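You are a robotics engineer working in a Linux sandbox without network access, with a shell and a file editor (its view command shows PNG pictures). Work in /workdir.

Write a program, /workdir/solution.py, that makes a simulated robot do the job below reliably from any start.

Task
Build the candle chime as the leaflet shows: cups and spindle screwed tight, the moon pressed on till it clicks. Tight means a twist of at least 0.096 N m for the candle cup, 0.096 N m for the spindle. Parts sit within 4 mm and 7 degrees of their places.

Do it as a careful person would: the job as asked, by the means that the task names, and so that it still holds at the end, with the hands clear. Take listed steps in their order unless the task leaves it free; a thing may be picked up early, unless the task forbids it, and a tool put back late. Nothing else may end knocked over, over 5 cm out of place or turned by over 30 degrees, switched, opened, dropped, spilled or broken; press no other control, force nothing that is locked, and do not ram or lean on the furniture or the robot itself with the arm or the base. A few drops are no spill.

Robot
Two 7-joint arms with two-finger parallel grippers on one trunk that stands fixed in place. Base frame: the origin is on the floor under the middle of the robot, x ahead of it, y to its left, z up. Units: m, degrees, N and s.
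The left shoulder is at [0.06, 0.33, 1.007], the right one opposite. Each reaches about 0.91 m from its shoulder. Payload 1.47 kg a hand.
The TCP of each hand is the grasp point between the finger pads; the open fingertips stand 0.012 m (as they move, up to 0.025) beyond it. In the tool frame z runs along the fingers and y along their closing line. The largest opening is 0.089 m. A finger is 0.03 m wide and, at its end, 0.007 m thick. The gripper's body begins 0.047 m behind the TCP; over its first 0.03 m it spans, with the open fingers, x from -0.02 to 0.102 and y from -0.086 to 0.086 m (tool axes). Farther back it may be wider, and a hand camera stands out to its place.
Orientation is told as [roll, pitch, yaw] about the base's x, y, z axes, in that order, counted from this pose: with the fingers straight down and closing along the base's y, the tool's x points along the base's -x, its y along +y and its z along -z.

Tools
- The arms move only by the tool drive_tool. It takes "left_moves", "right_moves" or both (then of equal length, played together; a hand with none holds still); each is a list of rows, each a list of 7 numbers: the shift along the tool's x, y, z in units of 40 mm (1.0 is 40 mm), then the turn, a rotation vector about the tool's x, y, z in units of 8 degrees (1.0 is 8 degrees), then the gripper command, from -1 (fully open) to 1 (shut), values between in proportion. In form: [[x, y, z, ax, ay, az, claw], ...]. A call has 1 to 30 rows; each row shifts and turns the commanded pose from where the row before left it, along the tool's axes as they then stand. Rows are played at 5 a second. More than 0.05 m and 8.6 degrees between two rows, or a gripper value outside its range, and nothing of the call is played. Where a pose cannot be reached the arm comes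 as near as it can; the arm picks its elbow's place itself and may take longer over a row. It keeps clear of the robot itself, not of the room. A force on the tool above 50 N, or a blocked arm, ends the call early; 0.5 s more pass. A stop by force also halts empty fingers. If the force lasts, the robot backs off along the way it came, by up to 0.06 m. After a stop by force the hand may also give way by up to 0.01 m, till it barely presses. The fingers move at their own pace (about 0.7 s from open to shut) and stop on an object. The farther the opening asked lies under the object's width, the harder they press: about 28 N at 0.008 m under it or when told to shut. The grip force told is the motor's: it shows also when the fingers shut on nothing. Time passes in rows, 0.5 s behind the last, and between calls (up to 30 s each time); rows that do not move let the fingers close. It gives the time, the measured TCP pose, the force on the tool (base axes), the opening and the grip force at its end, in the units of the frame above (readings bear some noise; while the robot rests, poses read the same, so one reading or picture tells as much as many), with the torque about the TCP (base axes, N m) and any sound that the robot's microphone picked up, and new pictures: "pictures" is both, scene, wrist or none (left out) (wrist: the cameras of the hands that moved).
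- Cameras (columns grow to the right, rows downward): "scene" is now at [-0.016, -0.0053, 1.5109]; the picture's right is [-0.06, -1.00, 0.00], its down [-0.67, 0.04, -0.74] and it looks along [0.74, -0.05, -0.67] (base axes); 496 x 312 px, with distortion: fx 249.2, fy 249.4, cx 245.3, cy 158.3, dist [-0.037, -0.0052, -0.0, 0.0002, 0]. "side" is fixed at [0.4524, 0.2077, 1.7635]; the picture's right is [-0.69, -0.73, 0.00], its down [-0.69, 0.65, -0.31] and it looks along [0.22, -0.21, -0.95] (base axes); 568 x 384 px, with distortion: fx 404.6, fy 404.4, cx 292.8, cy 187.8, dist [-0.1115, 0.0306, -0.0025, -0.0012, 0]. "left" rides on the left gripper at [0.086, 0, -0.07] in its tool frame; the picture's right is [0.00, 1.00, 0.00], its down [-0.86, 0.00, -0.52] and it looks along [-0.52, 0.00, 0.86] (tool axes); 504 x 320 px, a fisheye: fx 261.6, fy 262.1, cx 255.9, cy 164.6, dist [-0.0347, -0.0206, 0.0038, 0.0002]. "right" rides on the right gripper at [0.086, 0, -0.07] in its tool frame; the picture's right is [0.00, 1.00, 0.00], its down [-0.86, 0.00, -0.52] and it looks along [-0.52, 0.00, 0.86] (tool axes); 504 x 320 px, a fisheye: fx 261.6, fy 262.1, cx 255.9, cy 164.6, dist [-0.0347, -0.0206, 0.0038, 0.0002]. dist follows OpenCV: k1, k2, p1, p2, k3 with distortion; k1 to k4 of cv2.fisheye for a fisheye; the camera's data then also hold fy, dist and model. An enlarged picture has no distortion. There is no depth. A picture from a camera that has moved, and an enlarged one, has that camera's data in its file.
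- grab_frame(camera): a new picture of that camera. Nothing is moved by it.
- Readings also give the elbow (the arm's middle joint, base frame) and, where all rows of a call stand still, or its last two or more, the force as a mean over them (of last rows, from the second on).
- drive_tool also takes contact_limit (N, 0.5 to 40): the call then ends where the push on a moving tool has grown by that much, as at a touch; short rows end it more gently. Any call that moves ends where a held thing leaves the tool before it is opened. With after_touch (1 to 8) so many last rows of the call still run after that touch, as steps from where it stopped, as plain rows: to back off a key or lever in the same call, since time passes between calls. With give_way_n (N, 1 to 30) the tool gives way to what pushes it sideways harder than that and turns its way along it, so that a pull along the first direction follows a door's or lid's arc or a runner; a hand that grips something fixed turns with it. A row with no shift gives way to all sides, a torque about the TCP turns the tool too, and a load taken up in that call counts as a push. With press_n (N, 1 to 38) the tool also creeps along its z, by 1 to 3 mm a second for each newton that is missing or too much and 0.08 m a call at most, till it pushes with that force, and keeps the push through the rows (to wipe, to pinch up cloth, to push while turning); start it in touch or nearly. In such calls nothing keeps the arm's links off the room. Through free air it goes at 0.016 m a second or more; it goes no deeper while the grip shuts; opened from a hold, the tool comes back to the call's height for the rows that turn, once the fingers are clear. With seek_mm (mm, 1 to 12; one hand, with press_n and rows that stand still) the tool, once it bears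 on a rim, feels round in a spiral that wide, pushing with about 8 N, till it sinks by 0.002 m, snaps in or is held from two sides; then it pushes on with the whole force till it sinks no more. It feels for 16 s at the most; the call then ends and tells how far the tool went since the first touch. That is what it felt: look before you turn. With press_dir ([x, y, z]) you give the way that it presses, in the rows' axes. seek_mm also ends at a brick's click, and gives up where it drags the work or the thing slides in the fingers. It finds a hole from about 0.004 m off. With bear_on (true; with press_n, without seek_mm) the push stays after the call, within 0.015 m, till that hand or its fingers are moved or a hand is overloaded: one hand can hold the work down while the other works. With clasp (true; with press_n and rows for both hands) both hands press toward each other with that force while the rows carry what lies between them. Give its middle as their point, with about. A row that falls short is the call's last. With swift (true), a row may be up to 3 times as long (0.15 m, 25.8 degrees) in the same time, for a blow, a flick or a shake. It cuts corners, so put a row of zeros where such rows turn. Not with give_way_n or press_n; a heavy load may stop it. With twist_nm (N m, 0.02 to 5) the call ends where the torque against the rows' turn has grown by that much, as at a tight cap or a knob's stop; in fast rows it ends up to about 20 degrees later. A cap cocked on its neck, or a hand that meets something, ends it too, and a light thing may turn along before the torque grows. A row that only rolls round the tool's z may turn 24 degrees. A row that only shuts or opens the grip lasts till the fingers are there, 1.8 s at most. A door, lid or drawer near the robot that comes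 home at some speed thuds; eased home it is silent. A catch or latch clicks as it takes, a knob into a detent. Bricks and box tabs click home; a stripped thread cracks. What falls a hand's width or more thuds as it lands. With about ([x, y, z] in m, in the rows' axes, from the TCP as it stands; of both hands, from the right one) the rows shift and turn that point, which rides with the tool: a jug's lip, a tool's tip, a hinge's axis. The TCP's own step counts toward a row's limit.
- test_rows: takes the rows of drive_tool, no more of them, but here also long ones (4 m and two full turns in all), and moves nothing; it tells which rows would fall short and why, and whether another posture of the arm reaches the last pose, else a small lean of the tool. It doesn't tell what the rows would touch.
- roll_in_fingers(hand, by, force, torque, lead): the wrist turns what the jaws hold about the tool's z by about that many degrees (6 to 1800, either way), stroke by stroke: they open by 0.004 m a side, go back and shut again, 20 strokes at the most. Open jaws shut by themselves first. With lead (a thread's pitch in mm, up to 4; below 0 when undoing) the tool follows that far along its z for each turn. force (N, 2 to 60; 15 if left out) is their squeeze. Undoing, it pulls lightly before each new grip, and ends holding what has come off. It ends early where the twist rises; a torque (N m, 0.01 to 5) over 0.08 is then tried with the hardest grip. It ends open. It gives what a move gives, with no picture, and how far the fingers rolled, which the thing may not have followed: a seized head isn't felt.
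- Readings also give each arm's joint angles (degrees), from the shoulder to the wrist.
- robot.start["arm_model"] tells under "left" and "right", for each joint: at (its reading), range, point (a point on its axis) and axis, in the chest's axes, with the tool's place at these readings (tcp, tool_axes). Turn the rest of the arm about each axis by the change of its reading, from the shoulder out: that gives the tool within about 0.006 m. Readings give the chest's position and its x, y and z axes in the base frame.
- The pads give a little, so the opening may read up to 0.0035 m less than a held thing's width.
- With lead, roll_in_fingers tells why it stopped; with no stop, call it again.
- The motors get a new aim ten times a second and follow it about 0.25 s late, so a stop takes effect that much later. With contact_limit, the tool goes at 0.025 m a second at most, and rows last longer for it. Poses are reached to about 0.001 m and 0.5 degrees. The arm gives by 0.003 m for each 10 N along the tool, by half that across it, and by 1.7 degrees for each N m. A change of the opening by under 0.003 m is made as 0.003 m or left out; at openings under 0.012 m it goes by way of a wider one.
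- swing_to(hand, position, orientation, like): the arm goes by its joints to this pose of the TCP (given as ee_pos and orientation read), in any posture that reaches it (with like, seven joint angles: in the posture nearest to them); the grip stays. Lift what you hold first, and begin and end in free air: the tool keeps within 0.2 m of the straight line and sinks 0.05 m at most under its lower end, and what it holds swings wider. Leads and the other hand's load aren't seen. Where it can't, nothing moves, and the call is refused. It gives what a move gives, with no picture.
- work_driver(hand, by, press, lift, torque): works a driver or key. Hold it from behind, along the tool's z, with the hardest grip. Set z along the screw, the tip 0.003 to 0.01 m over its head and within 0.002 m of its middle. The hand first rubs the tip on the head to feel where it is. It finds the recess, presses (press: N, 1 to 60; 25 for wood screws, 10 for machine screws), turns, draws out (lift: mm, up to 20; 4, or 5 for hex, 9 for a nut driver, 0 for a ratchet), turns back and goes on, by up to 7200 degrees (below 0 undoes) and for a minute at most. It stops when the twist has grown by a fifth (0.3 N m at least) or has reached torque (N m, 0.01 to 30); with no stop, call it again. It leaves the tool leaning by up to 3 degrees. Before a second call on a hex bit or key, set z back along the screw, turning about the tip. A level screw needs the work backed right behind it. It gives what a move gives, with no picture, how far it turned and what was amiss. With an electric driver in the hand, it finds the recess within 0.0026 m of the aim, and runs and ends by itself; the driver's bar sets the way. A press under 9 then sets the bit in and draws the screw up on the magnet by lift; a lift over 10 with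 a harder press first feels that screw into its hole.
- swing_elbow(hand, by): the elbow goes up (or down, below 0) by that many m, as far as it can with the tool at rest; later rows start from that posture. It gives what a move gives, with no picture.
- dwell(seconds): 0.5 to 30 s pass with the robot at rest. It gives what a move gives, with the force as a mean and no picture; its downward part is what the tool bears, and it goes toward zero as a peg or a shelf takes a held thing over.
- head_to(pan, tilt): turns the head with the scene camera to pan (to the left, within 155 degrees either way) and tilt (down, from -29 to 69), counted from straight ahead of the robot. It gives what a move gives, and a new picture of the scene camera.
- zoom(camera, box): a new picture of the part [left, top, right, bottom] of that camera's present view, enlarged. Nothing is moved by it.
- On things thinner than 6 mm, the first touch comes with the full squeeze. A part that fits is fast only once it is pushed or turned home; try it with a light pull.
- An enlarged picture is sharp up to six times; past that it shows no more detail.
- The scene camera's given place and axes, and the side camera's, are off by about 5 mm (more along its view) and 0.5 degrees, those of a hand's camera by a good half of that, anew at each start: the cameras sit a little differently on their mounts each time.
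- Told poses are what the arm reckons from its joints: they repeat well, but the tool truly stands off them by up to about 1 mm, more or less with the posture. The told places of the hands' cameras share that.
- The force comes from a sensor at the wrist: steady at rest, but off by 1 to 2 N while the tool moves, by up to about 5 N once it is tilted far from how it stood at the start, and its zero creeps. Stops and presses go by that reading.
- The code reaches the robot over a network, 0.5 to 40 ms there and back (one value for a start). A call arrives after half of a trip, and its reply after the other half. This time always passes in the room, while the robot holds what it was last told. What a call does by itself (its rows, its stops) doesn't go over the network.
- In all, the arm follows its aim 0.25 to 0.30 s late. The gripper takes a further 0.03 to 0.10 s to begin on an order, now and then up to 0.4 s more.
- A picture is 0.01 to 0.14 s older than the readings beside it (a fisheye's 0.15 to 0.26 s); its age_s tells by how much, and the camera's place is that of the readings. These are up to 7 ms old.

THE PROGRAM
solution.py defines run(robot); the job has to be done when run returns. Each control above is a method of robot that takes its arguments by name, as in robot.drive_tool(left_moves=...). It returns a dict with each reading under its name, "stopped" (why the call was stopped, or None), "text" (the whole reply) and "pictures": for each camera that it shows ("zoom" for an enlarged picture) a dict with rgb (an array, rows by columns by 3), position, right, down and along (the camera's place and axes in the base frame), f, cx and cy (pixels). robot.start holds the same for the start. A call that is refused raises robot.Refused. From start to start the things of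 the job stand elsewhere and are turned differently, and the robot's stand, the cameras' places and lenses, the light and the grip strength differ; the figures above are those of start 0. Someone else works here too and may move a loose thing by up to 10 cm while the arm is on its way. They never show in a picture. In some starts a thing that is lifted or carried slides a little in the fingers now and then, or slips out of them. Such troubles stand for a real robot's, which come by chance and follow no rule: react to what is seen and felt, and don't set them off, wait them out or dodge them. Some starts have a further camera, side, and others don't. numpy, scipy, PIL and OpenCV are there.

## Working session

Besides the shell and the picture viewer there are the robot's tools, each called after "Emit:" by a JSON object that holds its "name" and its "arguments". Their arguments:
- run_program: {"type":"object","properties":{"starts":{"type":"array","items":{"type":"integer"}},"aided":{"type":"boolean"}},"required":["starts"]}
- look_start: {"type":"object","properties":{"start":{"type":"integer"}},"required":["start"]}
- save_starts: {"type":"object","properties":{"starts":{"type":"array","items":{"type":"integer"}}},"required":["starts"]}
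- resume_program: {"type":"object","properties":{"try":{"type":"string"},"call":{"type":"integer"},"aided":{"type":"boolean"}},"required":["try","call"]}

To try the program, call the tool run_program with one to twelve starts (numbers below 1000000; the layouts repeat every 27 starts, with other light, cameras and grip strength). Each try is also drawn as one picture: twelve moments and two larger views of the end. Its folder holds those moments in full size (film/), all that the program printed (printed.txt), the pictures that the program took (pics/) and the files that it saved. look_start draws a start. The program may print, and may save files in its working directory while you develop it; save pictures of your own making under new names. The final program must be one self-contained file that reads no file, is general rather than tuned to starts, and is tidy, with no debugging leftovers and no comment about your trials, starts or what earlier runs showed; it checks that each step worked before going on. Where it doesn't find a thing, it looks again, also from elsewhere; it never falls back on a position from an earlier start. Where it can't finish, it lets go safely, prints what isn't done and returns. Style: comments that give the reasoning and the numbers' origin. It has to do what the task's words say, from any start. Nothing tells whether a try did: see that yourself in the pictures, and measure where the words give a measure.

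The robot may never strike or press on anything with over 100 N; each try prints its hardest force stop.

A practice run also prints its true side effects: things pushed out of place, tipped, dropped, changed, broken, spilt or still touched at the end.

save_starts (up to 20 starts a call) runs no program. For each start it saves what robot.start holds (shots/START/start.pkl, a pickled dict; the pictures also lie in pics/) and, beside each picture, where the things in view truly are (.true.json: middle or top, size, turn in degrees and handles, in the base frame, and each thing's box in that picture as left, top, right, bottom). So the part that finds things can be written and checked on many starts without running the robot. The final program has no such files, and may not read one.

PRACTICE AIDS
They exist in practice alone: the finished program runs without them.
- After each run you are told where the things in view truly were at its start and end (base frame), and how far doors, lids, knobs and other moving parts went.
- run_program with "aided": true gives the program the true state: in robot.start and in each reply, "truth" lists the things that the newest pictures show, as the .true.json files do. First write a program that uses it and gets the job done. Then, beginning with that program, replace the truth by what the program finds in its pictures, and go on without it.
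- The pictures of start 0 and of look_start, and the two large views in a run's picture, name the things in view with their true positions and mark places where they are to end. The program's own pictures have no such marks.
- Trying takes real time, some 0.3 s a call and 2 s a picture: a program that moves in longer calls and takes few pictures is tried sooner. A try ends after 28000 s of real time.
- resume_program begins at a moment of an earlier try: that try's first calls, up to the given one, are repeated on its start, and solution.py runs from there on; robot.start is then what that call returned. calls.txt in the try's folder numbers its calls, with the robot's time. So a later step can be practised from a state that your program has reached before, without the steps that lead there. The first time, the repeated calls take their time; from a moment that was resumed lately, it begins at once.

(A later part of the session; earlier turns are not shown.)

```bash
cd /workdir; ls; ls runs | tail -12; wc -l src/*; for s in 3 4 12 13; do wc -l runs/024_start$s/log.txt; done
```

```text
build.sh
crop.py
d1.py
d10.py
d2.py
d3.py
d4.py
d5.py
d6.py
d6b.py
d7.py
d8.py
d9.py
dev.py
dimfit.py
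ex.py
exp.py
geo.py
k1.py
lib0.py
lib1.py
m180.py
m2.py
models.py
mont.py
o.png
o1.txt
o2.txt
p1.py
p2.py
p3.py
p4.py
p5.py
pics
prog.py
prog_bg.py
r1.py
runs
shots
showtruth.py
solution.py
src
src_v4
start0
sub.py
t1.py
t2.py
t3.py
t4.py
t5.py
v1.py
v10.py
v2.py
v3.py
v4.pk
v4.py
v5.py
v6.py
v7.py
v8.py
v9.py
022_start0
022_start1
022_start2
022_start8
023_start0
023_start1
023_start2
023_start5
024_start12
024_start13
024_start3
024_start4
   231 src/a_geometry.py
   141 src/b_kit.py
   414 src/c_vision.py
   298 src/d_arm.py
   288 src/e_world.py
   208 src/f_plan.py
   551 src/g_job.py
  2131 total
1652 runs/024_start3/log.txt
1522 runs/024_start4/log.txt
1029 runs/024_start12/log.txt
1334 runs/024_start13/log.txt
```

```bash
cd /workdir; cat src/a_geometry.py src/b_kit.py; cat dev.py build.sh
```

```text
"""Builds the candle chime of the leaflet with two arms.

The program knows the kit's shapes but no places. It finds every part by
matching its outline to the cameras' pictures, searches a grip that is free
both where the part lies and where it goes, and measures part and seat together
with both hand cameras just before each joint is made. Joints are made under a
force limit and checked afterwards.

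Lengths are in m (shapes in mm), angles in degrees unless said otherwise. Poses
are 4 x 4 matrices in the robot's base frame; most functions take stacks of them.
"""
import itertools
from dataclasses import dataclass
from functools import cached_property

import cv2
import numpy as np
from scipy.sparse.csgraph import dijkstra
from scipy.spatial import KDTree
from scipy.spatial.transform import Rotation

MM = 0.001
DEG = np.pi / 180
UP = np.array([0.0, 0.0, 1.0])
FORBIDDEN = 10      # a cost from here up marks what must not be done
RANDOM = np.random.default_rng(0)


class Trouble(Exception):
    """A step did not work; the message says what was seen or felt."""


# ------------------------------------------------------------------ geometry

def pose(position=(0, 0, 0), rotation=np.eye(3)):
    position = np.asarray(position, float)
    T = np.zeros(np.broadcast_shapes(position.shape[:-1], rotation.shape[:-2]) + (4, 4))
    T[..., :3, :3], T[..., :3, 3], T[..., 3, 3] = rotation, position, 1
    return T


def vector(x=0, y=0, z=0):
    return np.stack(np.broadcast_arrays(x, y, z), -1).astype(float)


def spin(rotvec):
    """Rotation matrices of rotation vectors (radians)."""
    return Rotation.from_rotvec(rotvec.reshape(-1, 3)).as_matrix().reshape(rotvec.shape + (3,))


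def turn(x=0, y=0, z=0):
    """The pose that turns about the fixed x, y and z axes, in that order."""
    return pose(rotation=spin(vector(z=z) * DEG) @ spin(vector(y=y) * DEG) @ spin(vector(x=x) * DEG))


def move(x=0, y=0, z=0):
    return pose(vector(x, y, z))


def shift(x):
    """The pose of a correction: a translation and a rotation vector."""
    return pose(x[..., :3], spin(x[..., 3:]))


def inverse(T):
    R = np.swapaxes(T[..., :3, :3], -1, -2)
    return pose(-(R @ T[..., :3, 3:])[..., 0], R)


def apply(T, points):
    return points @ np.swapaxes(T[..., :3, :3], -1, -2) + T[..., None, :3, 3]


def dot(a, b):
    return (a * b).sum(-1)


def length(v):
    return np.sqrt(dot(v, v))


def unit(v):
    return v / (length(v)[..., None] + 1e-12)


def angle(a, b):
    return np.arccos(np.clip(dot(unit(a), unit(b)), -1, 1)) / DEG


def angle_about(axis, a, b):
    """The signed angle from a to b, both at right angles to the axis."""
    return np.arctan2(dot(np.cross(a, b), axis), dot(a, b)) / DEG


def bearing(v):
    return np.arctan2(v[..., 1], v[..., 0]) / DEG


def wrap(degrees, period=360):
    return (degrees + period / 2) % period - period / 2


def rotvec(T):
    return Rotation.from_matrix(T[..., :3, :3]).as_rotvec()


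def apart(A, B):
    """Distance and angle between poses."""
    cosine = ((A[..., :3, :3] * B[..., :3, :3]).sum((-1, -2)) - 1) / 2
    return length(A[..., :3, 3] - B[..., :3, 3]), np.arccos(np.clip(cosine, -1, 1)) / DEG


def line(A, B, step, degrees=8.0):
    """Evenly spaced poses from just after A to B."""
    distance, twist = apart(A, B)
    count = max(1, int(np.ceil(max(distance / step, twist / degrees) - 1e-6)))
    t = np.arange(1, count + 1)[:, None] / count
    return pose(A[:3, 3] + t * (B[:3, 3] - A[:3, 3]), A[:3, :3] @ spin(t * rotvec(inverse(A) @ B)))


def thinned(points, cell):
    """One of the points in each cube; the cubes' size may differ from point to point."""
    cell = np.broadcast_to(cell, len(points))
    index = np.floor(points / cell[:, None]).astype(np.int64) @ [1, 1 << 14, 1 << 28]
    return points[np.unique(index + ((cell * 1e4).astype(np.int64) << 44), return_index=True)[1]]


def grid(*axes):
    return np.stack(np.meshgrid(*axes, indexing="ij"), -1).reshape(-1, len(axes))


def around(middle, half):
    """The middles of the faces of a box."""
    return middle + np.vstack([np.eye(3), -np.eye(3)]) * half


def search(cost, low, high, first=1500, batch=250, rounds=8, keep=25, seeds=()):
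    """Minimises cost(rows of parameters, bar) in a box by a small evolution strategy.

    The costs here have many valleys and hard walls, so it starts from random
    samples and then varies the best, at step sizes from coarse to fine. A cost
    need not be worked out exactly once it is known to lie above the bar.
    Gives the best parameters and their cost.
    """
    low, high = np.array(low, float), np.array(high, float)
    best = np.vstack([RANDOM.uniform(low, high, (first, len(low))), *seeds])
    costs = cost(best, np.inf)
    for _ in range(rounds):
        order = np.argsort(costs)[:keep]
        best, costs = best[order], costs[order]
        size = 10 ** RANDOM.uniform(-2.3, -0.5, (batch, 1)) * (RANDOM.random((batch, len(low))) < 0.6)
        parents = best[(RANDOM.random(batch) ** 2 * len(best)).astype(int)]
        trial = np.clip(parents + size * (high - low) * RANDOM.normal(size=size.shape), low, high)
        best, costs = np.vstack([best, trial]), np.r_[costs, cost(trial, costs[-1])]
    return best[costs.argmin()], costs.min()


# -------------------------------------------------------------------- shapes
# A solid is a "loft": a stack of closed rings with equally many corners, in mm.

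def lathe(profile, at=(0, 0), sides=36):
    """A round solid from its (radius, height) profile."""
    a = np.arange(sides) * 2 * np.pi / sides
    return np.array([vector(at[0] + r * np.cos(a), at[1] + r * np.sin(a), z) for r, z in profile])


def prism(profile, at=(0, 0)):
    """A solid with rectangular rings from its (half length, half width, height) profile."""
    corners = np.array([(1, 1), (-1, 1), (-1, -1), (1, -1)])
    return np.array([vector(*(at + corners * (x, y)).T, z) for x, y, z in profile])


def square(profile):
    return prism([(half, half, z) for half, z in profile])


def box(x, y, bottom, top, at=(0, 0)):
    return prism([(0, 0, bottom), (x, y, bottom), (x, y, top), (0, 0, top)], at)


def plate(outline, thickness, middle):
    """A flat solid in the x-z plane whose whole outline is seen from its middle."""
    x, z = np.transpose(outline)
    return np.array([vector(middle[0] + k * (x - middle[0]), side * thickness / 2, middle[1] + k * (z - middle[1]))
                     for k, side in ((0, -1), (1, -1), (1, 1), (0, 1))])


def turned(loft, **angles):
    return loft @ turn(**angles)[:3, :3].T


class Mesh:
    """Solids as triangles (for hiding), edges (for outlines) and a skin of points (for clearance)."""

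    def __init__(self, *lofts):
        self.lofts = lofts
        triangles, edges, skin = [], [], []
        for loft in lofts:
            rings = loft * MM
            ahead = np.roll(rings, -1, 1)
            a, b, c, d = rings[:-1], ahead[:-1], ahead[1:], rings[1:]
            normal = np.cross(c - a, d - b)
            if dot(normal, a + b + c + d - 4 * rings.mean((0, 1))).sum() < 0:
                normal, b, d = -normal, d, b
            normal = unit(normal)
            triangles += [np.stack(corners, 2).reshape(-1, 3, 3) for corners in ((a, b, c), (a, c, d))]
            edges.append(np.stack([rings[1:-1], ahead[1:-1], normal[:-1], normal[1:]], 2).reshape(-1, 4, 3))
            edges.append(np.stack([rings[:-1], rings[1:], np.roll(normal, 1, 1), normal], 2).reshape(-1, 4, 3))
            for p, q, r, s in np.stack([a, b, c, d], 2).reshape(-1, 4, 3):
                u, v = (np.linspace(0, 1, 2 + int(max(length(e), length(f)) / (1.5 * MM)))[:, None]
                        for e, f in ((q - p, r - s), (s - p, r - q)))
                skin.append(((1 - v[:, None]) * (p + u * (q - p)) + v[:, None] * (s + u * (r - s))).reshape(-1, 3))
        triangles = np.concatenate(triangles)
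        self.triangles = triangles[length(np.cross(*np.diff(triangles, axis=1).swapaxes(0, 1))) > 1e-12]
        self.skin = thinned(np.concatenate(skin), 2 * MM)
        self.middle = (self.skin.min(0) + self.skin.max(0)) / 2
        self.radius = length(self.skin - self.middle).max()

        # Every edge between two differently facing faces is cut into pieces of 1 mm at most.
        start, end, left, right = np.concatenate(edges).swapaxes(0, 1)
        pieces = np.ceil(length(end - start) / MM - 1e-6).astype(int) * (dot(left, right) < 0.9999)
        i = np.repeat(np.arange(len(pieces)), pieces)
        self.along = (end - start)[i] / pieces[i, None]
        self.points = start[i] + self.along * (np.arange(len(i)) - (np.cumsum(pieces) - pieces)[i] + 0.5)[:, None]
        self.left, self.right = left[i], right[i]
        self.sharp = dot(self.left, self.right) < np.cos(30 * DEG)

    def edges_from(self, eye):
        """The pieces that show as lines from the eye: the silhouette and sharp edges in front."""
        left, right = dot(self.left, eye - self.points) > 0, dot(self.right, eye - self.points) > 0
        return np.flatnonzero((left != right) | (self.sharp & left))


# ------------------------------------------------------------------- the kit
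# Sizes are in mm, measured on close pictures of the parts. A part's frame has
# its origin in the middle of its underside and z up, as it sits in the chime.

@dataclass(frozen=True)
class Grip:
    """A stretch of a part, along z, that the pads may close on (mm)."""
    low: float
    high: float
    width: float
    flat: bool = False      # two faces across the part's y; else a round stretch
    at: float = 0           # where a round stretch's axis lies along the part's x

    def points(self, mesh):
        """Where the pads can bear, seen along their closing line."""
        if not self.flat:
            return vector(self.at, 0, np.linspace(self.low, self.high, 40)) * MM
        x, y, z = mesh.skin.T / MM
        return mesh.skin[(abs(y - self.width / 2) < 0.3) & (z >= self.low) & (z <= self.high)] * (1, 0, 1)


@dataclass(eq=False)
class Kind:
    name: str
    colour: str
    mesh: Mesh
    period: float = 0       # it looks the same after this turn about z; 0 if round
    grips: tuple = ()       # a thread is tightened by the first
    depth: float = 0        # mm from first meeting its seat to sitting home
    short: float = 0        # mm of that which a thread or a catch holds back
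    play: tuple = ()        # of the joint: mm sideways, degrees of tilt, degrees of spin
    lies: tuple = ((0, 0),)  # its ways to rest on a table: (spin, tilt) pairs
    holder: Mesh = None     # what it first stands on or in, in the part's frame
    raised: float = 0       # mm that this holder keeps it over the mat
    sunk: float = 0         # mm that it must rise to be out of this holder


def base_mesh():
    rounded = [(82 + 2 * np.cos(a), 6 + 2 * np.sin(a)) for a in np.linspace(0, np.pi / 2, 5)]
    studs = [lathe([(2.6, 8), (2.6, 15), (2, 16), (0, 16)], at, 18) for at in STUDS]
    socket = square([(13, 8), (13, 29), (12, 30), (7.85, 30), (6.35, 28.5), (6.35, 8), (0, 8)])
    return Mesh(lathe([(0, 0), (83, 0), (84, 1), *rounded, (0, 8)], sides=120), socket, *studs)


def column_mesh():
    rings = [corner for z in (30, 36, 101.5, 107.5) for corner in ((7.5, z - 2), (8.2, z), (7.5, z + 2))]
    return Mesh(square([(0, 0), (6, 0), (6, 24), (0, 24)]),
                lathe([(0, 24), (7.5, 24), *rings, (7.5, 113.6), (11, 116.6), (11, 119.6), (0, 119.6)]),
                square([(5, 119.6), (5, 122.7), (4, 124), (0, 124)]),
                lathe([(2.8, 124), (2.8, 133.8), (2.2, 135), (0, 135)], sides=18))


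def bar_mesh():
    posts = [lathe([(5, 4.5), (5, 22), (1.9, 22), (1.9, 31.6), (0.6, 34), (0, 34)], (x, 0), 24) for x in (-52, 52)]
    return Mesh(prism([(5.3, 5.3, 0), (62, 10, 0), (62, 10, 4.5), (5.3, 5.3, 4.5), (5.3, 5.3, 0)]), *posts)


def carrier_mesh():
    eye = lathe([(2.2, 0), (6.5, 0), (6.5, 10), (3.3, 10), (2.2, 8.8), (2.2, 0)], (78, 0), 24)
    spokes = [turned(solid, z=a) for a in EYES for solid in (eye, box(32.5, 4, 0, 2, (39.5, 0)))]
    return Mesh(lathe([(2.65, 0), (8, 0), (8, 16), (2.65, 16), (2.65, 0)]), *spokes)


def striker_mesh():
    a, r = np.arange(10) * 36 * DEG, np.tile([15, 7.3], 5)
    return Mesh(lathe([(0, 0), (1.75, 0), (1.75, 63), (6, 63), (6, 66), (1.75, 66), (1.75, 75), (0, 75)], sides=24),
                plate(np.c_[r * np.sin(a), 80.6 + r * np.cos(a)], 2, (0, 80.6)))


def vane_mesh():
    blade = plate([(7, -2.1), (50, -11.1), (54, -7.9), (54, 7.9), (50, 11.1), (7, 2.1)], 1, (30, 0))
    blades = [turned(turned(blade, x=112) + (0, 0, 5.5), z=a) for a in range(0, 360, 45)]
    return Mesh(lathe([(2.65, 0), (8, 0), (8, 21), (2.65, 21), (2.65, 0)]), *blades)


def moon_mesh():
    # The crescent is a disc less a smaller one; its opening faces 30 degrees over +x.
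    back, hollow = (np.exp(1j * DEG * np.linspace(30 + horn, 390 - horn, 25)) for horn in (42, 60))
    back, hollow = 28j + 14 * back, 28j + 4.8 * np.exp(30j * DEG) + 10.15 * hollow
    crescent = np.stack([vector(rim.real, y, rim.imag)
                         for rim, y in ((back, -1.15), (back, 1.15), (hollow, 1.15), (hollow, -1.15))], 1)
    return Mesh(lathe([(0, 12), (2.5, 12), (2.5, 1), (3.4, 0), (7, 0), (7, 12.1), (2, 15), (0, 15)]), crescent)


STUDS = np.array([(1, 1), (1, -1), (-1, 1), (-1, -1)]) * 60 / np.sqrt(2)
EYES = (90, 210, 330)
PEG = Mesh(lathe([(0, -12), (7, -12), (7, 0), (0, 0)]))

BASE = Kind("base", "brass", base_mesh(), period=90)
CUP = Kind("cup", "brass",
           Mesh(lathe([(0, 9), (2.7, 9), (2.7, 1), (3.7, 0), (9.5, 0), (9.5, 9.5), (14.5, 11.5), (14.5, 13),
                       (10.55, 13), (10.55, 31), (7.9, 31), (6.65, 29.6), (6.65, 13), (0, 13)])),
           grips=(Grip(14, 31, 21), Grip(0, 9.5, 19)), depth=8, short=3, play=(0.2, 0.5, 0),
           lies=((0, 0), (0, 102.5), (0, 180)))
COLUMN = Kind("column", "brass", column_mesh(), period=90,
              grips=(Grip(40, 98, 15),), depth=22, play=(0.2, 0.8, 1.5), lies=((0, 0), (0, 87.6)),
              holder=Mesh(square([(0, -2), (17, -2), (17, 17), (7, 17), (7, 0), (0, 0)])), raised=2, sunk=17)
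BAR = Kind("bell bar", "brass", bar_mesh(), period=180,
           grips=(Grip(0, 4.5, 20, flat=True), Grip(5.5, 22, 10, at=52), Grip(5.5, 22, 10, at=-52)),
           depth=15.4, play=(0.3, 0.5, 2), lies=((0, 0), (0, 90), (0, 163)),
           holder=Mesh(*[box(4, 15, -10, 0, (x, 0)) for x in (-40, 40)]), raised=10)
SPINDLE = Kind("spindle", "brass",
               Mesh(lathe([(0, 12), (2.9, 12), (2.9, 1), (3.9, 0), (12, 0), (12, 15), (4.85, 19), (4.85, 72),
                           (2.43, 72), (2.43, 119.6), (0.8, 122), (0, 122)])),
               grips=(Grip(0, 15, 24), Grip(21, 72, 9.7)), depth=10.9, short=6.5,
               play=(0.2, 0.3, 0), lies=((0, 0), (0, 95.2)))
CANDLE = Kind("candle", "other",
              Mesh(lathe([(0, 0), (6.15, 0), (6.15, 88), (2, 95), (0.5, 95), (0.5, 100), (0, 100)])),
              grips=(Grip(0, 88, 12.3),), depth=18, play=(0.4, 2, 0), lies=((0, 0), (0, 90)), raised=2, sunk=17)
BELL = Kind("bell", "silver",
            Mesh(lathe([(0, 15), (8, 14.5), (16, 8), (16.5, 0), (17.8, 0), (17.8, 5.85), (17.36, 10.1),
                        (14.6, 13.5), (8.26, 16.4), (2.5, 16.9), (2.5, 15.2), (0, 15.2)])),
            grips=(Grip(0, 9, 35.5),), depth=27.2, play=(0.5, 2, 0), lies=((0, 0), (0, 20), (0, 180)))
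CARRIER = Kind("star carrier", "brass", carrier_mesh(), period=120,
               grips=(Grip(2, 16, 16),), depth=50, play=(0.2, 0.8, 10), lies=((0, 0), (0, 180)),
               holder=PEG, raised=12, sunk=16)
STRIKER = Kind("striker", "silver", striker_mesh(), period=180,
               grips=(Grip(70, 96, 2, flat=True), Grip(0, 62, 3.5)), depth=63, play=(0.4, 1.5, 10),
               lies=((0, 86),), raised=4, sunk=63)
VANE = Kind("vane wheel", "brass", vane_mesh(), period=45,
            grips=(Grip(7, 21, 16),), depth=34, play=(0.2, 0.8, 10), lies=((0, 0), (0, 165)),
            holder=PEG, raised=12, sunk=21)
MOON = Kind("moon", "silver", moon_mesh(), period=360,
            grips=(Grip(0, 12, 14), Grip(17, 42, 2.3, flat=True)), depth=12, short=3.5, play=(0.2, 1, 10),
            lies=((15, 95.7), (165, 95.7), (0, 0)))

# Candles and strikers first stand in rows in wooden stands: kind and place along the stand.
RACK = Kind("candle rack", "wood", Mesh(box(91, 16, 0, 19)), period=180)
BLOCK = Kind("striker block", "wood", Mesh(prism([(0, 0, 0), (72, 12, 0), (72, 12, 66), (71, 11, 67), (0, 0, 67)])),
             period=180)
SLOTS = {BLOCK: (STRIKER, (-60, 0, 60)), RACK: (CANDLE, (-75, -25, 25, 75))}

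# How many there are of each; in the order of the search, large before small, since a small part fits into a large one.
COUNTS = {VANE: 1, CARRIER: 1, BAR: 1, COLUMN: 1, SPINDLE: 1, CANDLE: 4, STRIKER: 3, CUP: 4, BELL: 2, MOON: 1}

# The kit lies on a board with a green mat; the tray's origin is in the middle of the mat's top.
MAT_HEIGHT, TRAY_HALF = 9 * MM, np.array([164, 379]) * MM
TRAY = Kind("tray", "mat", Mesh(prism([(164, 379, -9), (164, 379, -1), (158, 373, -1), (158, 373, 0), (156, 371, 0)])))
PLATE = (84 * MM, 8 * MM)   # the base plate's radius and height


# ================================================================ DEV HARNESS
import pickle, time as _time, os as _os, sys as _sys
np.set_printoptions(precision=2, suppress=True, linewidth=170)
_G = globals()
def _names():
    d = {}
    for k, v in _G.items():
        if isinstance(v, (Kind, Mesh)): d[id(v)] = k
        if isinstance(v, Kind):
            d[id(v.mesh)] = k + '.mesh'
            if v.holder: d[id(v.holder)] = k + '.holder'
    return d
def save(path, obj):
    names = _names()
    class P(pickle.Pickler):
        def persistent_id(self, o):
            if hasattr(type(o), 'IS_ROBOT'): return 'ROBOT'
            if isinstance(o, type) and _G.get(o.__name__) is o: return o.__name__
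            return names.get(id(o))
        def reducer_override(self, o):
            if isinstance(o, View):
                return _G['View'], (dict(rgb=o.rgb, f=o.f, cx=o.centre[0], cy=o.centre[1]), o.links, o.screens, o.palette)
            return NotImplemented
    with open(path, 'wb') as f: P(f).dump(obj)
def load(path, robot=None):
    class U(pickle.Unpickler):
        def persistent_load(self, n):
            if n == 'View': return lambda a, b, c, d=None: View(a, b, c, d)
            return robot if n == 'ROBOT' else eval(n, _G)
    with open(path, 'rb') as f: return U(f).load()
class Spy:
    """Counts calls, keeps the last reply and the truth."""
    IS_ROBOT = True
    def __init__(s, robot): s.r, s.start, s.Refused, s.n, s.t, s.truth, s.log = robot, robot.start, robot.Refused, 0, 0, [], open('log.txt', 'w', 1)
    def __getattr__(s, name):
        f = getattr(s.r, name)
        def call(**k):
            out = f(**k); s.n += 1; s.t = out.get('t', s.t); s.truth = out.get('truth') or s.truth
            h = 'left' if 'left_moves' in k else 'right' if 'right_moves' in k else None
            if h:
                known = ('left', 'right', 't:', 'chest', 'head', 'stopped', 'truth')
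                extra = ' '.join(x for x in out['text'].split('\n') if not x.startswith(known))
                print(s.n, 't', out['t'], h[0], len(k[h + '_moves']), {a: b for a, b in k.items() if 'moves' not in a} or '', 'p', out[h + '_ee_pos'], 'F', out.get(h + '_mean force', out[h + '_force']),
                      'T', out[h + '_torque'], 'w', out[h + '_width'], 'j', np.round(out[h + '_joint angles']).astype(int).tolist(), (out['stopped'] or '')[:150], extra[:200], file=s.log)
            else: print(s.n, name, k, *([out['t'], np.round(out[k['hand'] + '_joint angles']).astype(int).tolist(), out[k['hand'] + '_ee_pos'], out['stopped'] or ''] if 'hand' in k else []), file=s.log)
            return out
        return call
JOB = None
def note(robot, *a, views=None, things=None, plan=None):
    if plan:
        p = plan; T = p.path[[0, -1]] @ p.hold
        a += (p.arm.name, 'w', p.grip.width, 'cost %.1f lean %.0f' % (p.cost, np.arctan2(p.hold[2, 0], -p.hold[2, 2]) / DEG), 'head', wrap(bearing(T[:, :3, 1]) + 90).round(), 'centre', (p.centre / MM).round(1), 'op %.0f' % p.opening)
    print('##', *a, file=robot.log if robot else None)
    if a[0] == 'TROUBLE': print('call', robot.n, end=' ')
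    if views and robot:
        others = [t for t in JOB.things if t not in things]
        sheet('v%04d_%s.jpg' % (robot.n, a[0]), [draw(v, things, others) for v in views], len(views))
        save('m%04d.pk' % robot.n, (JOB, views, things))
def draw(view, things, around=(), scale=1):
    im = cv2.resize(view.rgb, None, fx=scale, fy=scale, interpolation=cv2.INTER_CUBIC).copy()
    sc = view.screens_of([*things, *around])
    for t in things:
        p = view.outline(t.mesh, t.pose, sc, 300)
        for u, v in (view.pixels(apply(t.pose, t.mesh.points[p])) + .5) * scale - .5:
            cv2.circle(im, (int(round(u)), int(round(v))), 0, (255, 0, 0), -1)
    return im
def sheet(path, ims, cols):
    from PIL import Image
    h, w = max(i.shape[0] for i in ims), max(i.shape[1] for i in ims)
    o = Image.new('RGB', (w * cols, h * -(-len(ims) // cols)))
    for k, i in enumerate(ims): o.paste(Image.fromarray(i), (w * (k % cols), h * (k // cols)))
    o.save(path, quality=92)
STOP_AFTER, SKIP = 99, ()
def dev_run(robot, checkpoint=None):
    import traceback
    global JOB
    robot, wall = Spy(robot), _time.time()
    try:
        if checkpoint:
            job, steps = load(checkpoint, robot); robot.n = int(checkpoint[:-3].rsplit('_', 1)[1]); JOB = job
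        else:
            JOB = job = Job(robot); job.persist(job.prepare)
            steps = [(s[0].__name__, *s[1:]) for s in job.steps() if s[1].kind not in SKIP][:STOP_AFTER]
        while steps:
            note(robot, '========', steps[0][0], steps[0][1].kind.name, 't', robot.t, 'wall', round(_time.time() - wall)); save('c%02d_%d.pk' % (len(steps), robot.n), (job, steps))
            job.persist(getattr(job, steps[0][0]), *steps[0][1:]); steps.pop(0)
        for arm in job.arms: job.go_home(arm)
    except Exception: print(traceback.format_exc()[-700:])
    print('built', len(JOB.built), 't', robot.t, 'calls', robot.n, 'wall', round(_time.time() - wall))
#!/bin/bash
# build.sh [experiment file]: prog.py = the program + harness; solution.py = that + the experiment, or the program alone
cd /workdir; cat src/[a-z]_*.py dev.py > prog.py
if [ -n "$1" ]; then cat prog.py "$1" > solution.py; else cat src/[a-z]_*.py > solution.py; fi
```

```bash
cd /workdir; cat src/c_vision.py
```

```text
# -------------------------------------------------------------------- vision

# Steps in colour are taken as a share of the brightness, so that an edge is as strong in the shade as in the light.
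DARK = 25           # added to all levels, or the grain in black would count as edges
SPREAD = {"mat": 0.04, "table": 0.04, "wood": 0.05, "silver": 0.06, "brass": 0.12}     # of each colour's chroma
FAINT_EDGE = 0.04   # the share per pixel at which an edge counts half: four times the grain


class Link:
    """A rigid transform: its nominal value and a correction that pictures can find."""

    def __init__(self, nominal):
        self.nominal, self.correction = nominal, np.zeros(6)

    @property
    def pose(self):
        return self.nominal @ shift(self.correction)

    def accept(self):
        """Takes the corrected value as the nominal one."""
        self.nominal, self.correction = self.pose, np.zeros(6)


def leeway(mm=0, degrees=0):
    """How uncertain a link is along and about its three axes."""
    return np.r_[np.broadcast_to(mm, 3) * MM, np.broadcast_to(degrees, 3) * DEG]


class Chain:
    """Something placed by links in series, which it may share with other things."""

    def pose_with(self, changes):
        T = np.eye(4)
        for link in self.links:
            T = T @ link.nominal @ shift(link.correction + changes.get(link, 0))
        return T

    @property
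    def pose(self):
        return self.pose_with({})

    def twists(self, link):
        """How the link's six corrections move the world: columns of (velocity at the origin, rotation)."""
        T = np.eye(4)
        for each in self.links[:self.links.index(link)]:
            T = T @ each.pose
        R, pivot = (T @ link.nominal)[:3, :3], (T @ link.pose)[:3, 3]
        return np.block([[R, np.cross(pivot, R.T).T], [np.zeros((3, 3)), R]])


class Thing(Chain):
    def __init__(self, kind, links, mesh=None):
        self.kind, self.links, self.mesh = kind, links, mesh or kind.mesh
        self.sunk = 0           # mm that it must rise along its axis to be out of what it stands in or on

    @property
    def middle(self):
        return apply(self.pose, self.mesh.middle[None])[0]

    @property
    def skin(self):
        return apply(self.pose, self.mesh.skin)

    @property
    def triangles(self):
        return apply(self.pose, self.mesh.triangles)


def camera_pose(picture):
    axes = np.c_[picture["right"], picture["down"], picture["along"]]
    return pose(picture["position"], Rotation.from_matrix(axes).as_matrix())


def sample(image, pixels):
    """The image's values at the pixels; zero outside it."""
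    # OpenCV takes a table of pixels with under 32767 rows and columns.
    count = pixels.size // 2
    table = np.resize(pixels.astype(np.float32), (count // 256 + 1, 256, 2))
    values = cv2.remap(image, table, None, cv2.INTER_LINEAR).reshape((-1,) + image.shape[2:])
    return values[:count].reshape(pixels.shape[:-1] + image.shape[2:])


class View(Chain):
    """An enlarged (so undistorted) picture. Its links: where the hand or head stood, then those of the camera."""

    def __init__(self, picture, links, screens, palette):
        self.links, self.palette = links, palette
        self.rgb, self.f, self.centre = picture["rgb"], picture["f"], np.array([picture["cx"], picture["cy"]])
        self.image = cv2.GaussianBlur(self.rgb.astype(np.float32) + DARK, (0, 0), 1.0)
        self.free, self.fields = np.ones(self.rgb.shape[:2], np.float32), {}
        self.update()
        self.screens = screens[length(screens.mean(1) - self.eye) > 0.04]   # the hands, but not this camera's housing

    def update(self):
        T = self.pose
        self.eye, self.axes = T[:3, 3], T[:3, :3]

    def pixels(self, points):
        q = (points - self.eye) @ self.axes
        return q[..., :2] / np.maximum(q[..., 2:], MM) * self.f + self.centre

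    def rays(self, pixels):
        return np.c_[(pixels - self.centre) / self.f, np.ones(len(pixels))] @ self.axes.T

    def shows(self, pixels, border=3):
        return ((pixels > border) & (pixels < np.array(self.rgb.shape[1::-1]) - 1 - border)).all(-1)

    def hidden(self, points, triangles):
        """Which points lie behind a triangle, by more than the 0.6 mm that a surface hides its own outline."""
        rays, corners = unit(points - self.eye), triangles - self.eye
        normals = np.cross(corners[:, 1] - corners[:, 0], corners[:, 2] - corners[:, 0])
        offsets = dot(normals, corners[:, 0])
        seen, spots = self.pixels(triangles), self.pixels(points)
        use = (offsets < 0) & (seen.max(1) >= spots.min(0)).all(1) & (seen.min(1) <= spots.max(0)).all(1)
        corners, normals, offsets = corners[use], normals[use], offsets[use]
        within = np.ones((len(rays), len(corners)), bool)
        for k in range(3):
            within &= rays @ unit(np.cross(corners[:, k], corners[:, k - 1])).T > -1e-7
        i, j = np.nonzero(within)
        slope = np.minimum(dot(rays[i], normals[j]), -1e-15)
        behind = length(points[i] - self.eye) - offsets[j] / slope
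        covered = (behind > 0.6 * MM) & (behind * -slope > 0.05 * MM * length(normals[j]))
        return np.isin(np.arange(len(rays)), i[covered])

    def outline(self, mesh, T, screens, most):
        """Indices of edge pieces that this view should show, evenly spread over the picture."""
        i = mesh.edges_from(apply(inverse(T), self.eye[None])[0])
        points = apply(T, mesh.points[i])
        pixels = self.pixels(points)
        run = np.cumsum(length(self.pixels(points + mesh.along[i] @ T[:3, :3].T) - pixels) * self.shows(pixels))
        if len(run) == 0 or run[-1] < 10:
            return i[:0]
        k = np.unique(np.searchsorted(run, np.arange(1, run[-1], max(2, run[-1] / most))))
        return i[k] if screens is None else i[k[~self.hidden(points[k], screens)]]

    def screens_of(self, things):
        return np.concatenate([self.screens, *(thing.triangles for thing in things)])

    @cached_property
    def chroma(self):
        """Log of red over green and of green over blue: the same in light and shade, and shifted as one by a cast."""
        return -np.diff(np.log(self.image), axis=2)

    @cached_property
    def paint(self):
        """For each colour of the palette, and for "other", how likely each pixel is of it."""
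        fits = {name: np.exp(-0.5 * (length(self.chroma - colour) / SPREAD[name]) ** 2) for name, colour in self.palette.items()}
        fits["other"] = np.full(self.free.shape, 0.01)
        return {name: (fit / sum(fits.values())).astype(np.float32) for name, fit in fits.items()}

    def painted(self, colour, points):
        """How likely the picture shows the colour at the points; where it shows them not, an even guess."""
        pixels = self.pixels(points)
        return 0.4 + sample(self.free, pixels) * (sample(self.paint[colour], pixels) - 0.4)

    @cached_property
    def edges(self):
        """The picture's edges as thin lines, with their direction as a doubled angle."""
        dx, dy = (cv2.Sobel(self.image, cv2.CV_32F, *d, scale=1 / 8) / self.image for d in ((1, 0), (0, 1)))
        doubled = ((dx + 1j * dy) ** 2).sum(2)
        strength, across = np.abs(doubled), np.exp(0.5j * np.angle(doubled))
        here, step = np.indices(strength.shape)[::-1].transpose(1, 2, 0), np.dstack([across.real, across.imag])
        ridge = (strength >= sample(strength, here + step)) & (strength > sample(strength, here - step))
        return np.dstack([doubled.real, doubled.imag]) * (ridge / (strength + FAINT_EDGE ** 2))[..., None]

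    def field(self, blur):
        """The unexplained edges, spread by the blur, and where the picture is still unexplained."""
        if blur not in self.fields:
            spread = cv2.GaussianBlur(self.edges * self.free[..., None], (0, 0), blur) * blur * 2.5
            self.fields[blur] = np.dstack([spread, self.free]).astype(np.float32)
        return self.fields[blur]

    def explain(self, triangles):
        """Blanks these triangles, and 3 pixels round them for the blur of their edges."""
        covered = np.zeros(self.free.shape, np.uint8)
        for corners in self.pixels(triangles[((triangles - self.eye) @ self.axes[:, 2] > 0.01).all(1)]):
            cv2.fillConvexPoly(covered, np.rint(corners).astype(np.int32), 1)
        self.free, self.fields = self.free * (1 - cv2.dilate(covered, np.ones((7, 7), np.uint8))), {}

    def agreement(self, mesh, pieces, T, blur):
        """Per piece, how well the picture has an edge there that runs its way.

        That is 1 at best and about 0 on clutter; a piece that is out of sight counts a little over clutter.
        """
        pixels = self.pixels(apply(T, mesh.points[pieces]))
        x, y = np.moveaxis(unit(self.pixels(apply(T, mesh.points[pieces] + mesh.along[pieces])) - pixels), -1, 0)
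        found = sample(self.field(blur), pixels)
        return np.clip((y * y - x * x) * found[..., 0] - 2 * x * y * found[..., 1], -0.3, 1) + 0.1 * (1 - found[..., 2])

    def edges_across(self, pixels, normals, reach):
        """Along each normal: the places of the steps in colour, and their strengths from 0 to 1."""
        k = np.arange(-reach - 2, reach + 3)
        path, along = pixels[:, None] + normals[:, None] * k[:, None], normals[:, None] @ [[0, -1], [1, 0]]
        colour = sum(sample(self.image, path + side * along) for side in (-2, 0, 2)) / 3
        # A step and its two neighbours are divided by the same brightness, lest the peak slide to the dark side.
        change, level = (colour[:, 2:] - colour[:, :-2]) / 2, np.maximum(colour[:, 2:-2], DARK)
        before, at, after = (length(step / level) for step in (change[:, :-2], change[:, 1:-1], change[:, 2:]))
        peak = (at > before) & (at >= after) & self.shows(path[:, 2:-2], 4)
        places = k[2:-2] + peak * (before - after) / np.minimum(2 * (before - 2 * at + after), -1e-9)
        return places, peak * at ** 2 / (at ** 2 + FAINT_EDGE ** 2)


class Camera(Chain):
    def __init__(self, robot, name, stand):
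        self.robot, self.name, self.lens = robot, name, robot.start["pictures"][name]
        # The error of the mount comes first, so that it turns about the TCP.
        self.mount, self.palette = Link(np.eye(4)), {}
        self.links = [self.mount, Link(inverse(stand) @ camera_pose(self.lens))]

    def shoot(self, stand, points, screens):
        """An enlarged picture that takes in the points. The lens's distortion is small enough for a margin to cover."""
        q = apply(inverse(stand.pose @ self.pose), points)
        off_axis = np.minimum(angle(q, UP), 80) * DEG
        radius = self.lens["f"] * (off_axis if self.lens.get("model") == "fisheye" else np.tan(off_axis))
        pixels = unit(q[:, :2]) * radius[:, None] + (self.lens["cx"], self.lens["cy"])
        size = np.array(self.lens["rgb"].shape[1::-1])
        # A box under a sixth of the picture shows no more detail.
        half = np.clip(np.ptp(pixels, axis=0) / 2 + 5, size / 12, size / 2)
        middle = np.clip((pixels.min(0) + pixels.max(0)) / 2, half, size - half)
        reply = self.robot.zoom(camera=self.name, box=np.rint(np.r_[middle - half, middle + half]).astype(int).tolist())
        return View(reply["pictures"]["zoom"], [stand, *self.links], screens, self.palette)


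def scan(thing, views, ranges, around=()):
    """Searches the links, within their ranges, for where the thing's outline meets the most edges.

    Gives the blur used, in pixels: the result is good to about that.
    """
    links, span = list(ranges), np.concatenate(list(ranges.values()))
    outlines = [(view, view.outline(thing.mesh, thing.pose, view.screens_of([thing, *around]), 150)) for view in views]
    outlines = [(view, pieces) for view, pieces in outlines if len(pieces)]
    if not outlines:
        return 1
    # About eight blurs to the range, so that the first random samples can't all miss the peak.
    reach = max(span.reshape(-1, 6)[:, :3].max(), span.reshape(-1, 6)[:, 3:].max() * thing.mesh.radius)
    blurs = [int(np.clip(reach * view.f / length(thing.middle - view.eye) / 8, 2, 8)) for view, _ in outlines]

    def cost(rows, _):
        T = thing.pose_with(dict(zip(links, np.split(rows * span, len(links), axis=1))))
        scores = [view.agreement(thing.mesh, pieces, T, blur) for (view, pieces), blur in zip(outlines, blurs)]
        return 0.02 * dot(rows, rows * (span > 0)) - np.hstack(scores).mean(1)

    best, _ = search(cost, -np.ones(len(span)), np.ones(len(span)), seeds=[np.zeros(len(span))])
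    for link, change in zip(links, np.split(best * span, len(links))):
        link.correction = link.correction + change
    return max(blurs)


def scan_spin(thing, views, span, around=()):
    """Turns the thing about its own z to where it fits best, and gives that turn. Each step needs its own outline."""
    link, step = thing.links[-1], min(5, 3 * MM / length(thing.mesh.skin[:, :2]).max() / DEG)
    start, spins, scores = link.pose, step * np.arange(-(span // step), span // step + 1), []
    for degrees in spins:
        link.nominal, link.correction = start @ turn(z=degrees), np.zeros(6)
        found = [view.agreement(thing.mesh, view.outline(thing.mesh, thing.pose, view.screens_of([thing, *around]), 400),
                                thing.pose, 3) for view in views if view.shows(view.pixels(thing.middle), -200)]
        scores.append(np.concatenate([[0], *found]).mean())
    link.nominal = start @ turn(z=spins[np.argmax(scores)])
    return spins[np.argmax(scores)]


def adjust(things, views, leeways, width=4, around=()):
    """Corrects the links named in leeways so that the things' outlines lie on the pictures' edges.

    Each outline point is drawn to the edges across it, the nearer the more; the
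    width of that pull shrinks from the given one to a pixel, so that shadows and
    reflections close by drop out. A leeway is a standard deviation about the
    link's nominal value. Gives, for each thing, the share of its outline that
    then lies on an edge, and the number of outline points.
    """
    links, sigma = list(leeways), np.concatenate(list(leeways.values()))
    while True:
        rows, places, strengths, owners = [], [], [], []
        for view in views:
            screens = view.screens_of([*things, *around])
            for number, thing in enumerate(things):
                T = thing.pose
                pieces = view.outline(thing.mesh, T, screens, 500)
                if not len(pieces):
                    continue
                points = apply(T, thing.mesh.points[pieces])
                pixels = view.pixels(points)
                normals = unit(view.pixels(points + thing.mesh.along[pieces] @ T[:3, :3].T) - pixels) @ [[0, 1], [-1, 0]]
                # Pixels along the normal for each metre that the point moves, then for each twist.
                pull = np.c_[normals * view.f, -dot(normals, pixels - view.centre)] @ view.axes.T
                pull /= ((points - view.eye) @ view.axes[:, 2])[:, None]
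                pull = np.c_[pull, np.cross(points, pull)]
                rows.append(np.hstack([pull @ thing.twists(link) if link in thing.links else
                                       -pull @ view.twists(link) if link in view.links else 0 * pull for link in links]))
                place, strength = view.edges_across(pixels, normals, int(2.5 * width) + 2)
                places.append(place), strengths.append(strength), owners.append(np.full(len(pieces), number))
        if not rows:
            return [(0, 0)] * len(things)
        J, places, strengths, owners = np.vstack(rows) * sigma, *map(np.concatenate, (places, strengths, owners))
        before = np.concatenate([link.correction for link in links]) / np.where(sigma > 0, sigma, np.inf)
        change = np.zeros(len(sigma))
        for w in np.repeat(np.maximum([width, 0.7 * width, 0.5 * width], 0.8), 3):
            miss = places - (J @ change)[:, None]
            weight = strengths * np.exp(-0.5 * (miss / w) ** 2)
            weight /= (weight.sum(1, keepdims=True) + 0.15) * (2 * w) ** 2
            change += np.linalg.solve((J.T * weight.sum(1)) @ J + np.eye(len(sigma)),
                                      J.T @ dot(weight, miss) - before - change)
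        for link, step in zip(links, np.split(change * sigma, len(links))):
            link.correction = link.correction + step
        for view in views:
            view.update()
        if width <= 1.5:
            met = (strengths * np.exp(-0.5 * ((places - (J @ change)[:, None]) / 1.5) ** 2)).max(1)
            return [(met[owners == n].sum() / max(1, (owners == n).sum()), (owners == n).sum()) for n in range(len(things))]
        width = max(1.5, width / 2)


def locate(thing, views, span, around=()):
    """Finds the thing within a span of its last link, keeps what it found, and gives the share of outline seen."""
    link = thing.links[-1]
    blur = scan(thing, views, {link: span}, around)
    link.accept()
    share, _ = adjust([thing], views, {link: span / 2}, 1.5 * blur, around)[0]
    link.accept()
    return share


def slack(thing, mm):
    """A leeway in which no point of the thing moves by much more than so many mm."""
    degrees = min(15, mm * MM / thing.mesh.radius / DEG)
    return leeway(mm, (degrees, degrees, degrees * (thing.kind.period > 0)))


def pinpoint(thing, views, around):
    """Locates a part that is known to about 4 mm, whatever its spin: from afar, a square foot hardly shows that."""
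    share = locate(thing, views, slack(thing, 4), around)
    if thing.kind.period and abs(scan_spin(thing, views, thing.kind.period / 2, around)) > 0:
        share = locate(thing, views, slack(thing, 4), around)
    return share


def evidence(things, views, around):
    """How much the pictures speak for the things: their outline points on edges, less the 42 % that clutter can give."""
    return sum((share - 0.42) * count for share, count in adjust(things, views, {things[0].links[0]: leeway()}, 1.5, around))


# ------------------------------------------------------------------- finding

# In pictures from afar a part has a likeness of 0.15 to 0.6, by what hides it; the best false match about 0.1.
LIKELY, SURE = 0.1, 0.3


def rests(kind):
    """The ways that the kind rests on level ground: its pose, and the turn after which that looks the same."""
    if kind.holder:
        yield move(z=kind.raised * MM), kind.period
    for spun, tilt in kind.lies:
        T = turn(x=tilt) @ turn(z=spun)
        x, y, _ = apply(T, kind.mesh.middle[None])[0] * (tilt > 0)
        yield move(-x, -y, -apply(T, kind.mesh.skin)[:, 2].min()) @ T, 360 if tilt % 180 else kind.period


def likeness(kind, T, views, blur=MM, around=None):
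    """For a stack of nearby poses: the share of outline within a blur of edges, times that of skin in the right colour.

    Given the things around, only what they and the thing itself leave in sight counts; else it is a quick guess.
    """
    mesh, middle, edges, colours = kind.mesh, T[len(T) // 2], [], []
    for view in views:
        skin, screens = mesh.skin[::len(mesh.skin) // (30 if around is None else 200) + 1], None
        if around is not None:
            screens = np.concatenate([view.screens_of(around), apply(middle, mesh.triangles)])
            skin = skin[~view.hidden(apply(middle, skin), screens)]
        pieces = view.outline(mesh, middle, screens, 40 if around is None else 200)
        if len(pieces) and len(skin):
            pixels = int(np.clip(np.rint(blur * view.f / length(middle[:3, 3] - view.eye)), 1, 12))
            edges.append(view.agreement(mesh, pieces, T, pixels).mean(1))
            colours.append(view.painted(kind.colour, apply(T, skin)).mean(1))
    # What few views show is less sure.
    return np.sum(edges, 0) * np.sum(colours, 0) / (len(edges) + 0.3) ** 2 + np.zeros(len(T))


def seek(kind, views, spots, around, refuted=(), enough=SURE):
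    """The likeliest thing of this kind that rests on one of the spots and is still unexplained; None if none is likely.

    A match counts less where a closer look has refuted one before. Once one is likely enough, no other rest is tried.
    """
    tints = [cv2.GaussianBlur(view.paint[kind.colour] * view.free, (0, 0), 5) for view in views]
    best, most = None, LIKELY
    for rest, period in rests(kind):
        # Only where the views show its colour round its middle is it worth trying each turn.
        middles = spots + (rest @ (0, 0, kind.mesh.middle[2], 1))[2] * UP
        tint = sum(sample(image, view.pixels(middles)) for view, image in zip(views, tints))
        tint /= sum(sample(view.free, view.pixels(middles)) for view in views) + 0.5
        some, found = spots[tint > max(0.12, np.sort(tint)[-1500:][0])], []
        # Within a tile the outline is much the same from spot to spot.
        tiles = np.floor(some[:, :2] / 0.08) @ (1, 100)
        yaws = np.arange(0, max(period, 1), min(20, 6 * MM / kind.mesh.radius / DEG))
        for tile in np.unique(tiles):
            poses = pose(some[tiles == tile]) @ turn(z=yaws[:, None]) @ rest
            watching = [view for view in views if view.shows(view.pixels(poses[0, 0, :3, 3]), -50)]
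            scores = np.array([likeness(kind, T, watching, 3 * MM) for T in poses])
            # Every turn that beats its neighbours stays in: by this quick guess, the part's mirror image may be ahead.
            peaks = scores.max(1)
            for k in np.flatnonzero((peaks >= np.roll(peaks, 1)) & (peaks >= np.roll(peaks, -1))):
                found.append((peaks[k], poses[k, scores[k].argmax()]))
        for _, T in sorted(found, key=lambda each: -each[0])[:6 if period else 4]:
            thing = Thing(kind, [Link(T)])
            locate(thing, views, slack(thing, 4), around)
            score = likeness(kind, thing.pose[None], views, around=around)[0] * (0.8 if rest[2, 2] < -0.9 else 1)
            score *= 0.7 ** sum(other.kind is kind and length(other.middle - thing.middle) < 0.01 for other in refuted)
            if score > most:
                best, most = thing, score
        if most > enough:
            break
    if best: best.score = most
    return best
```

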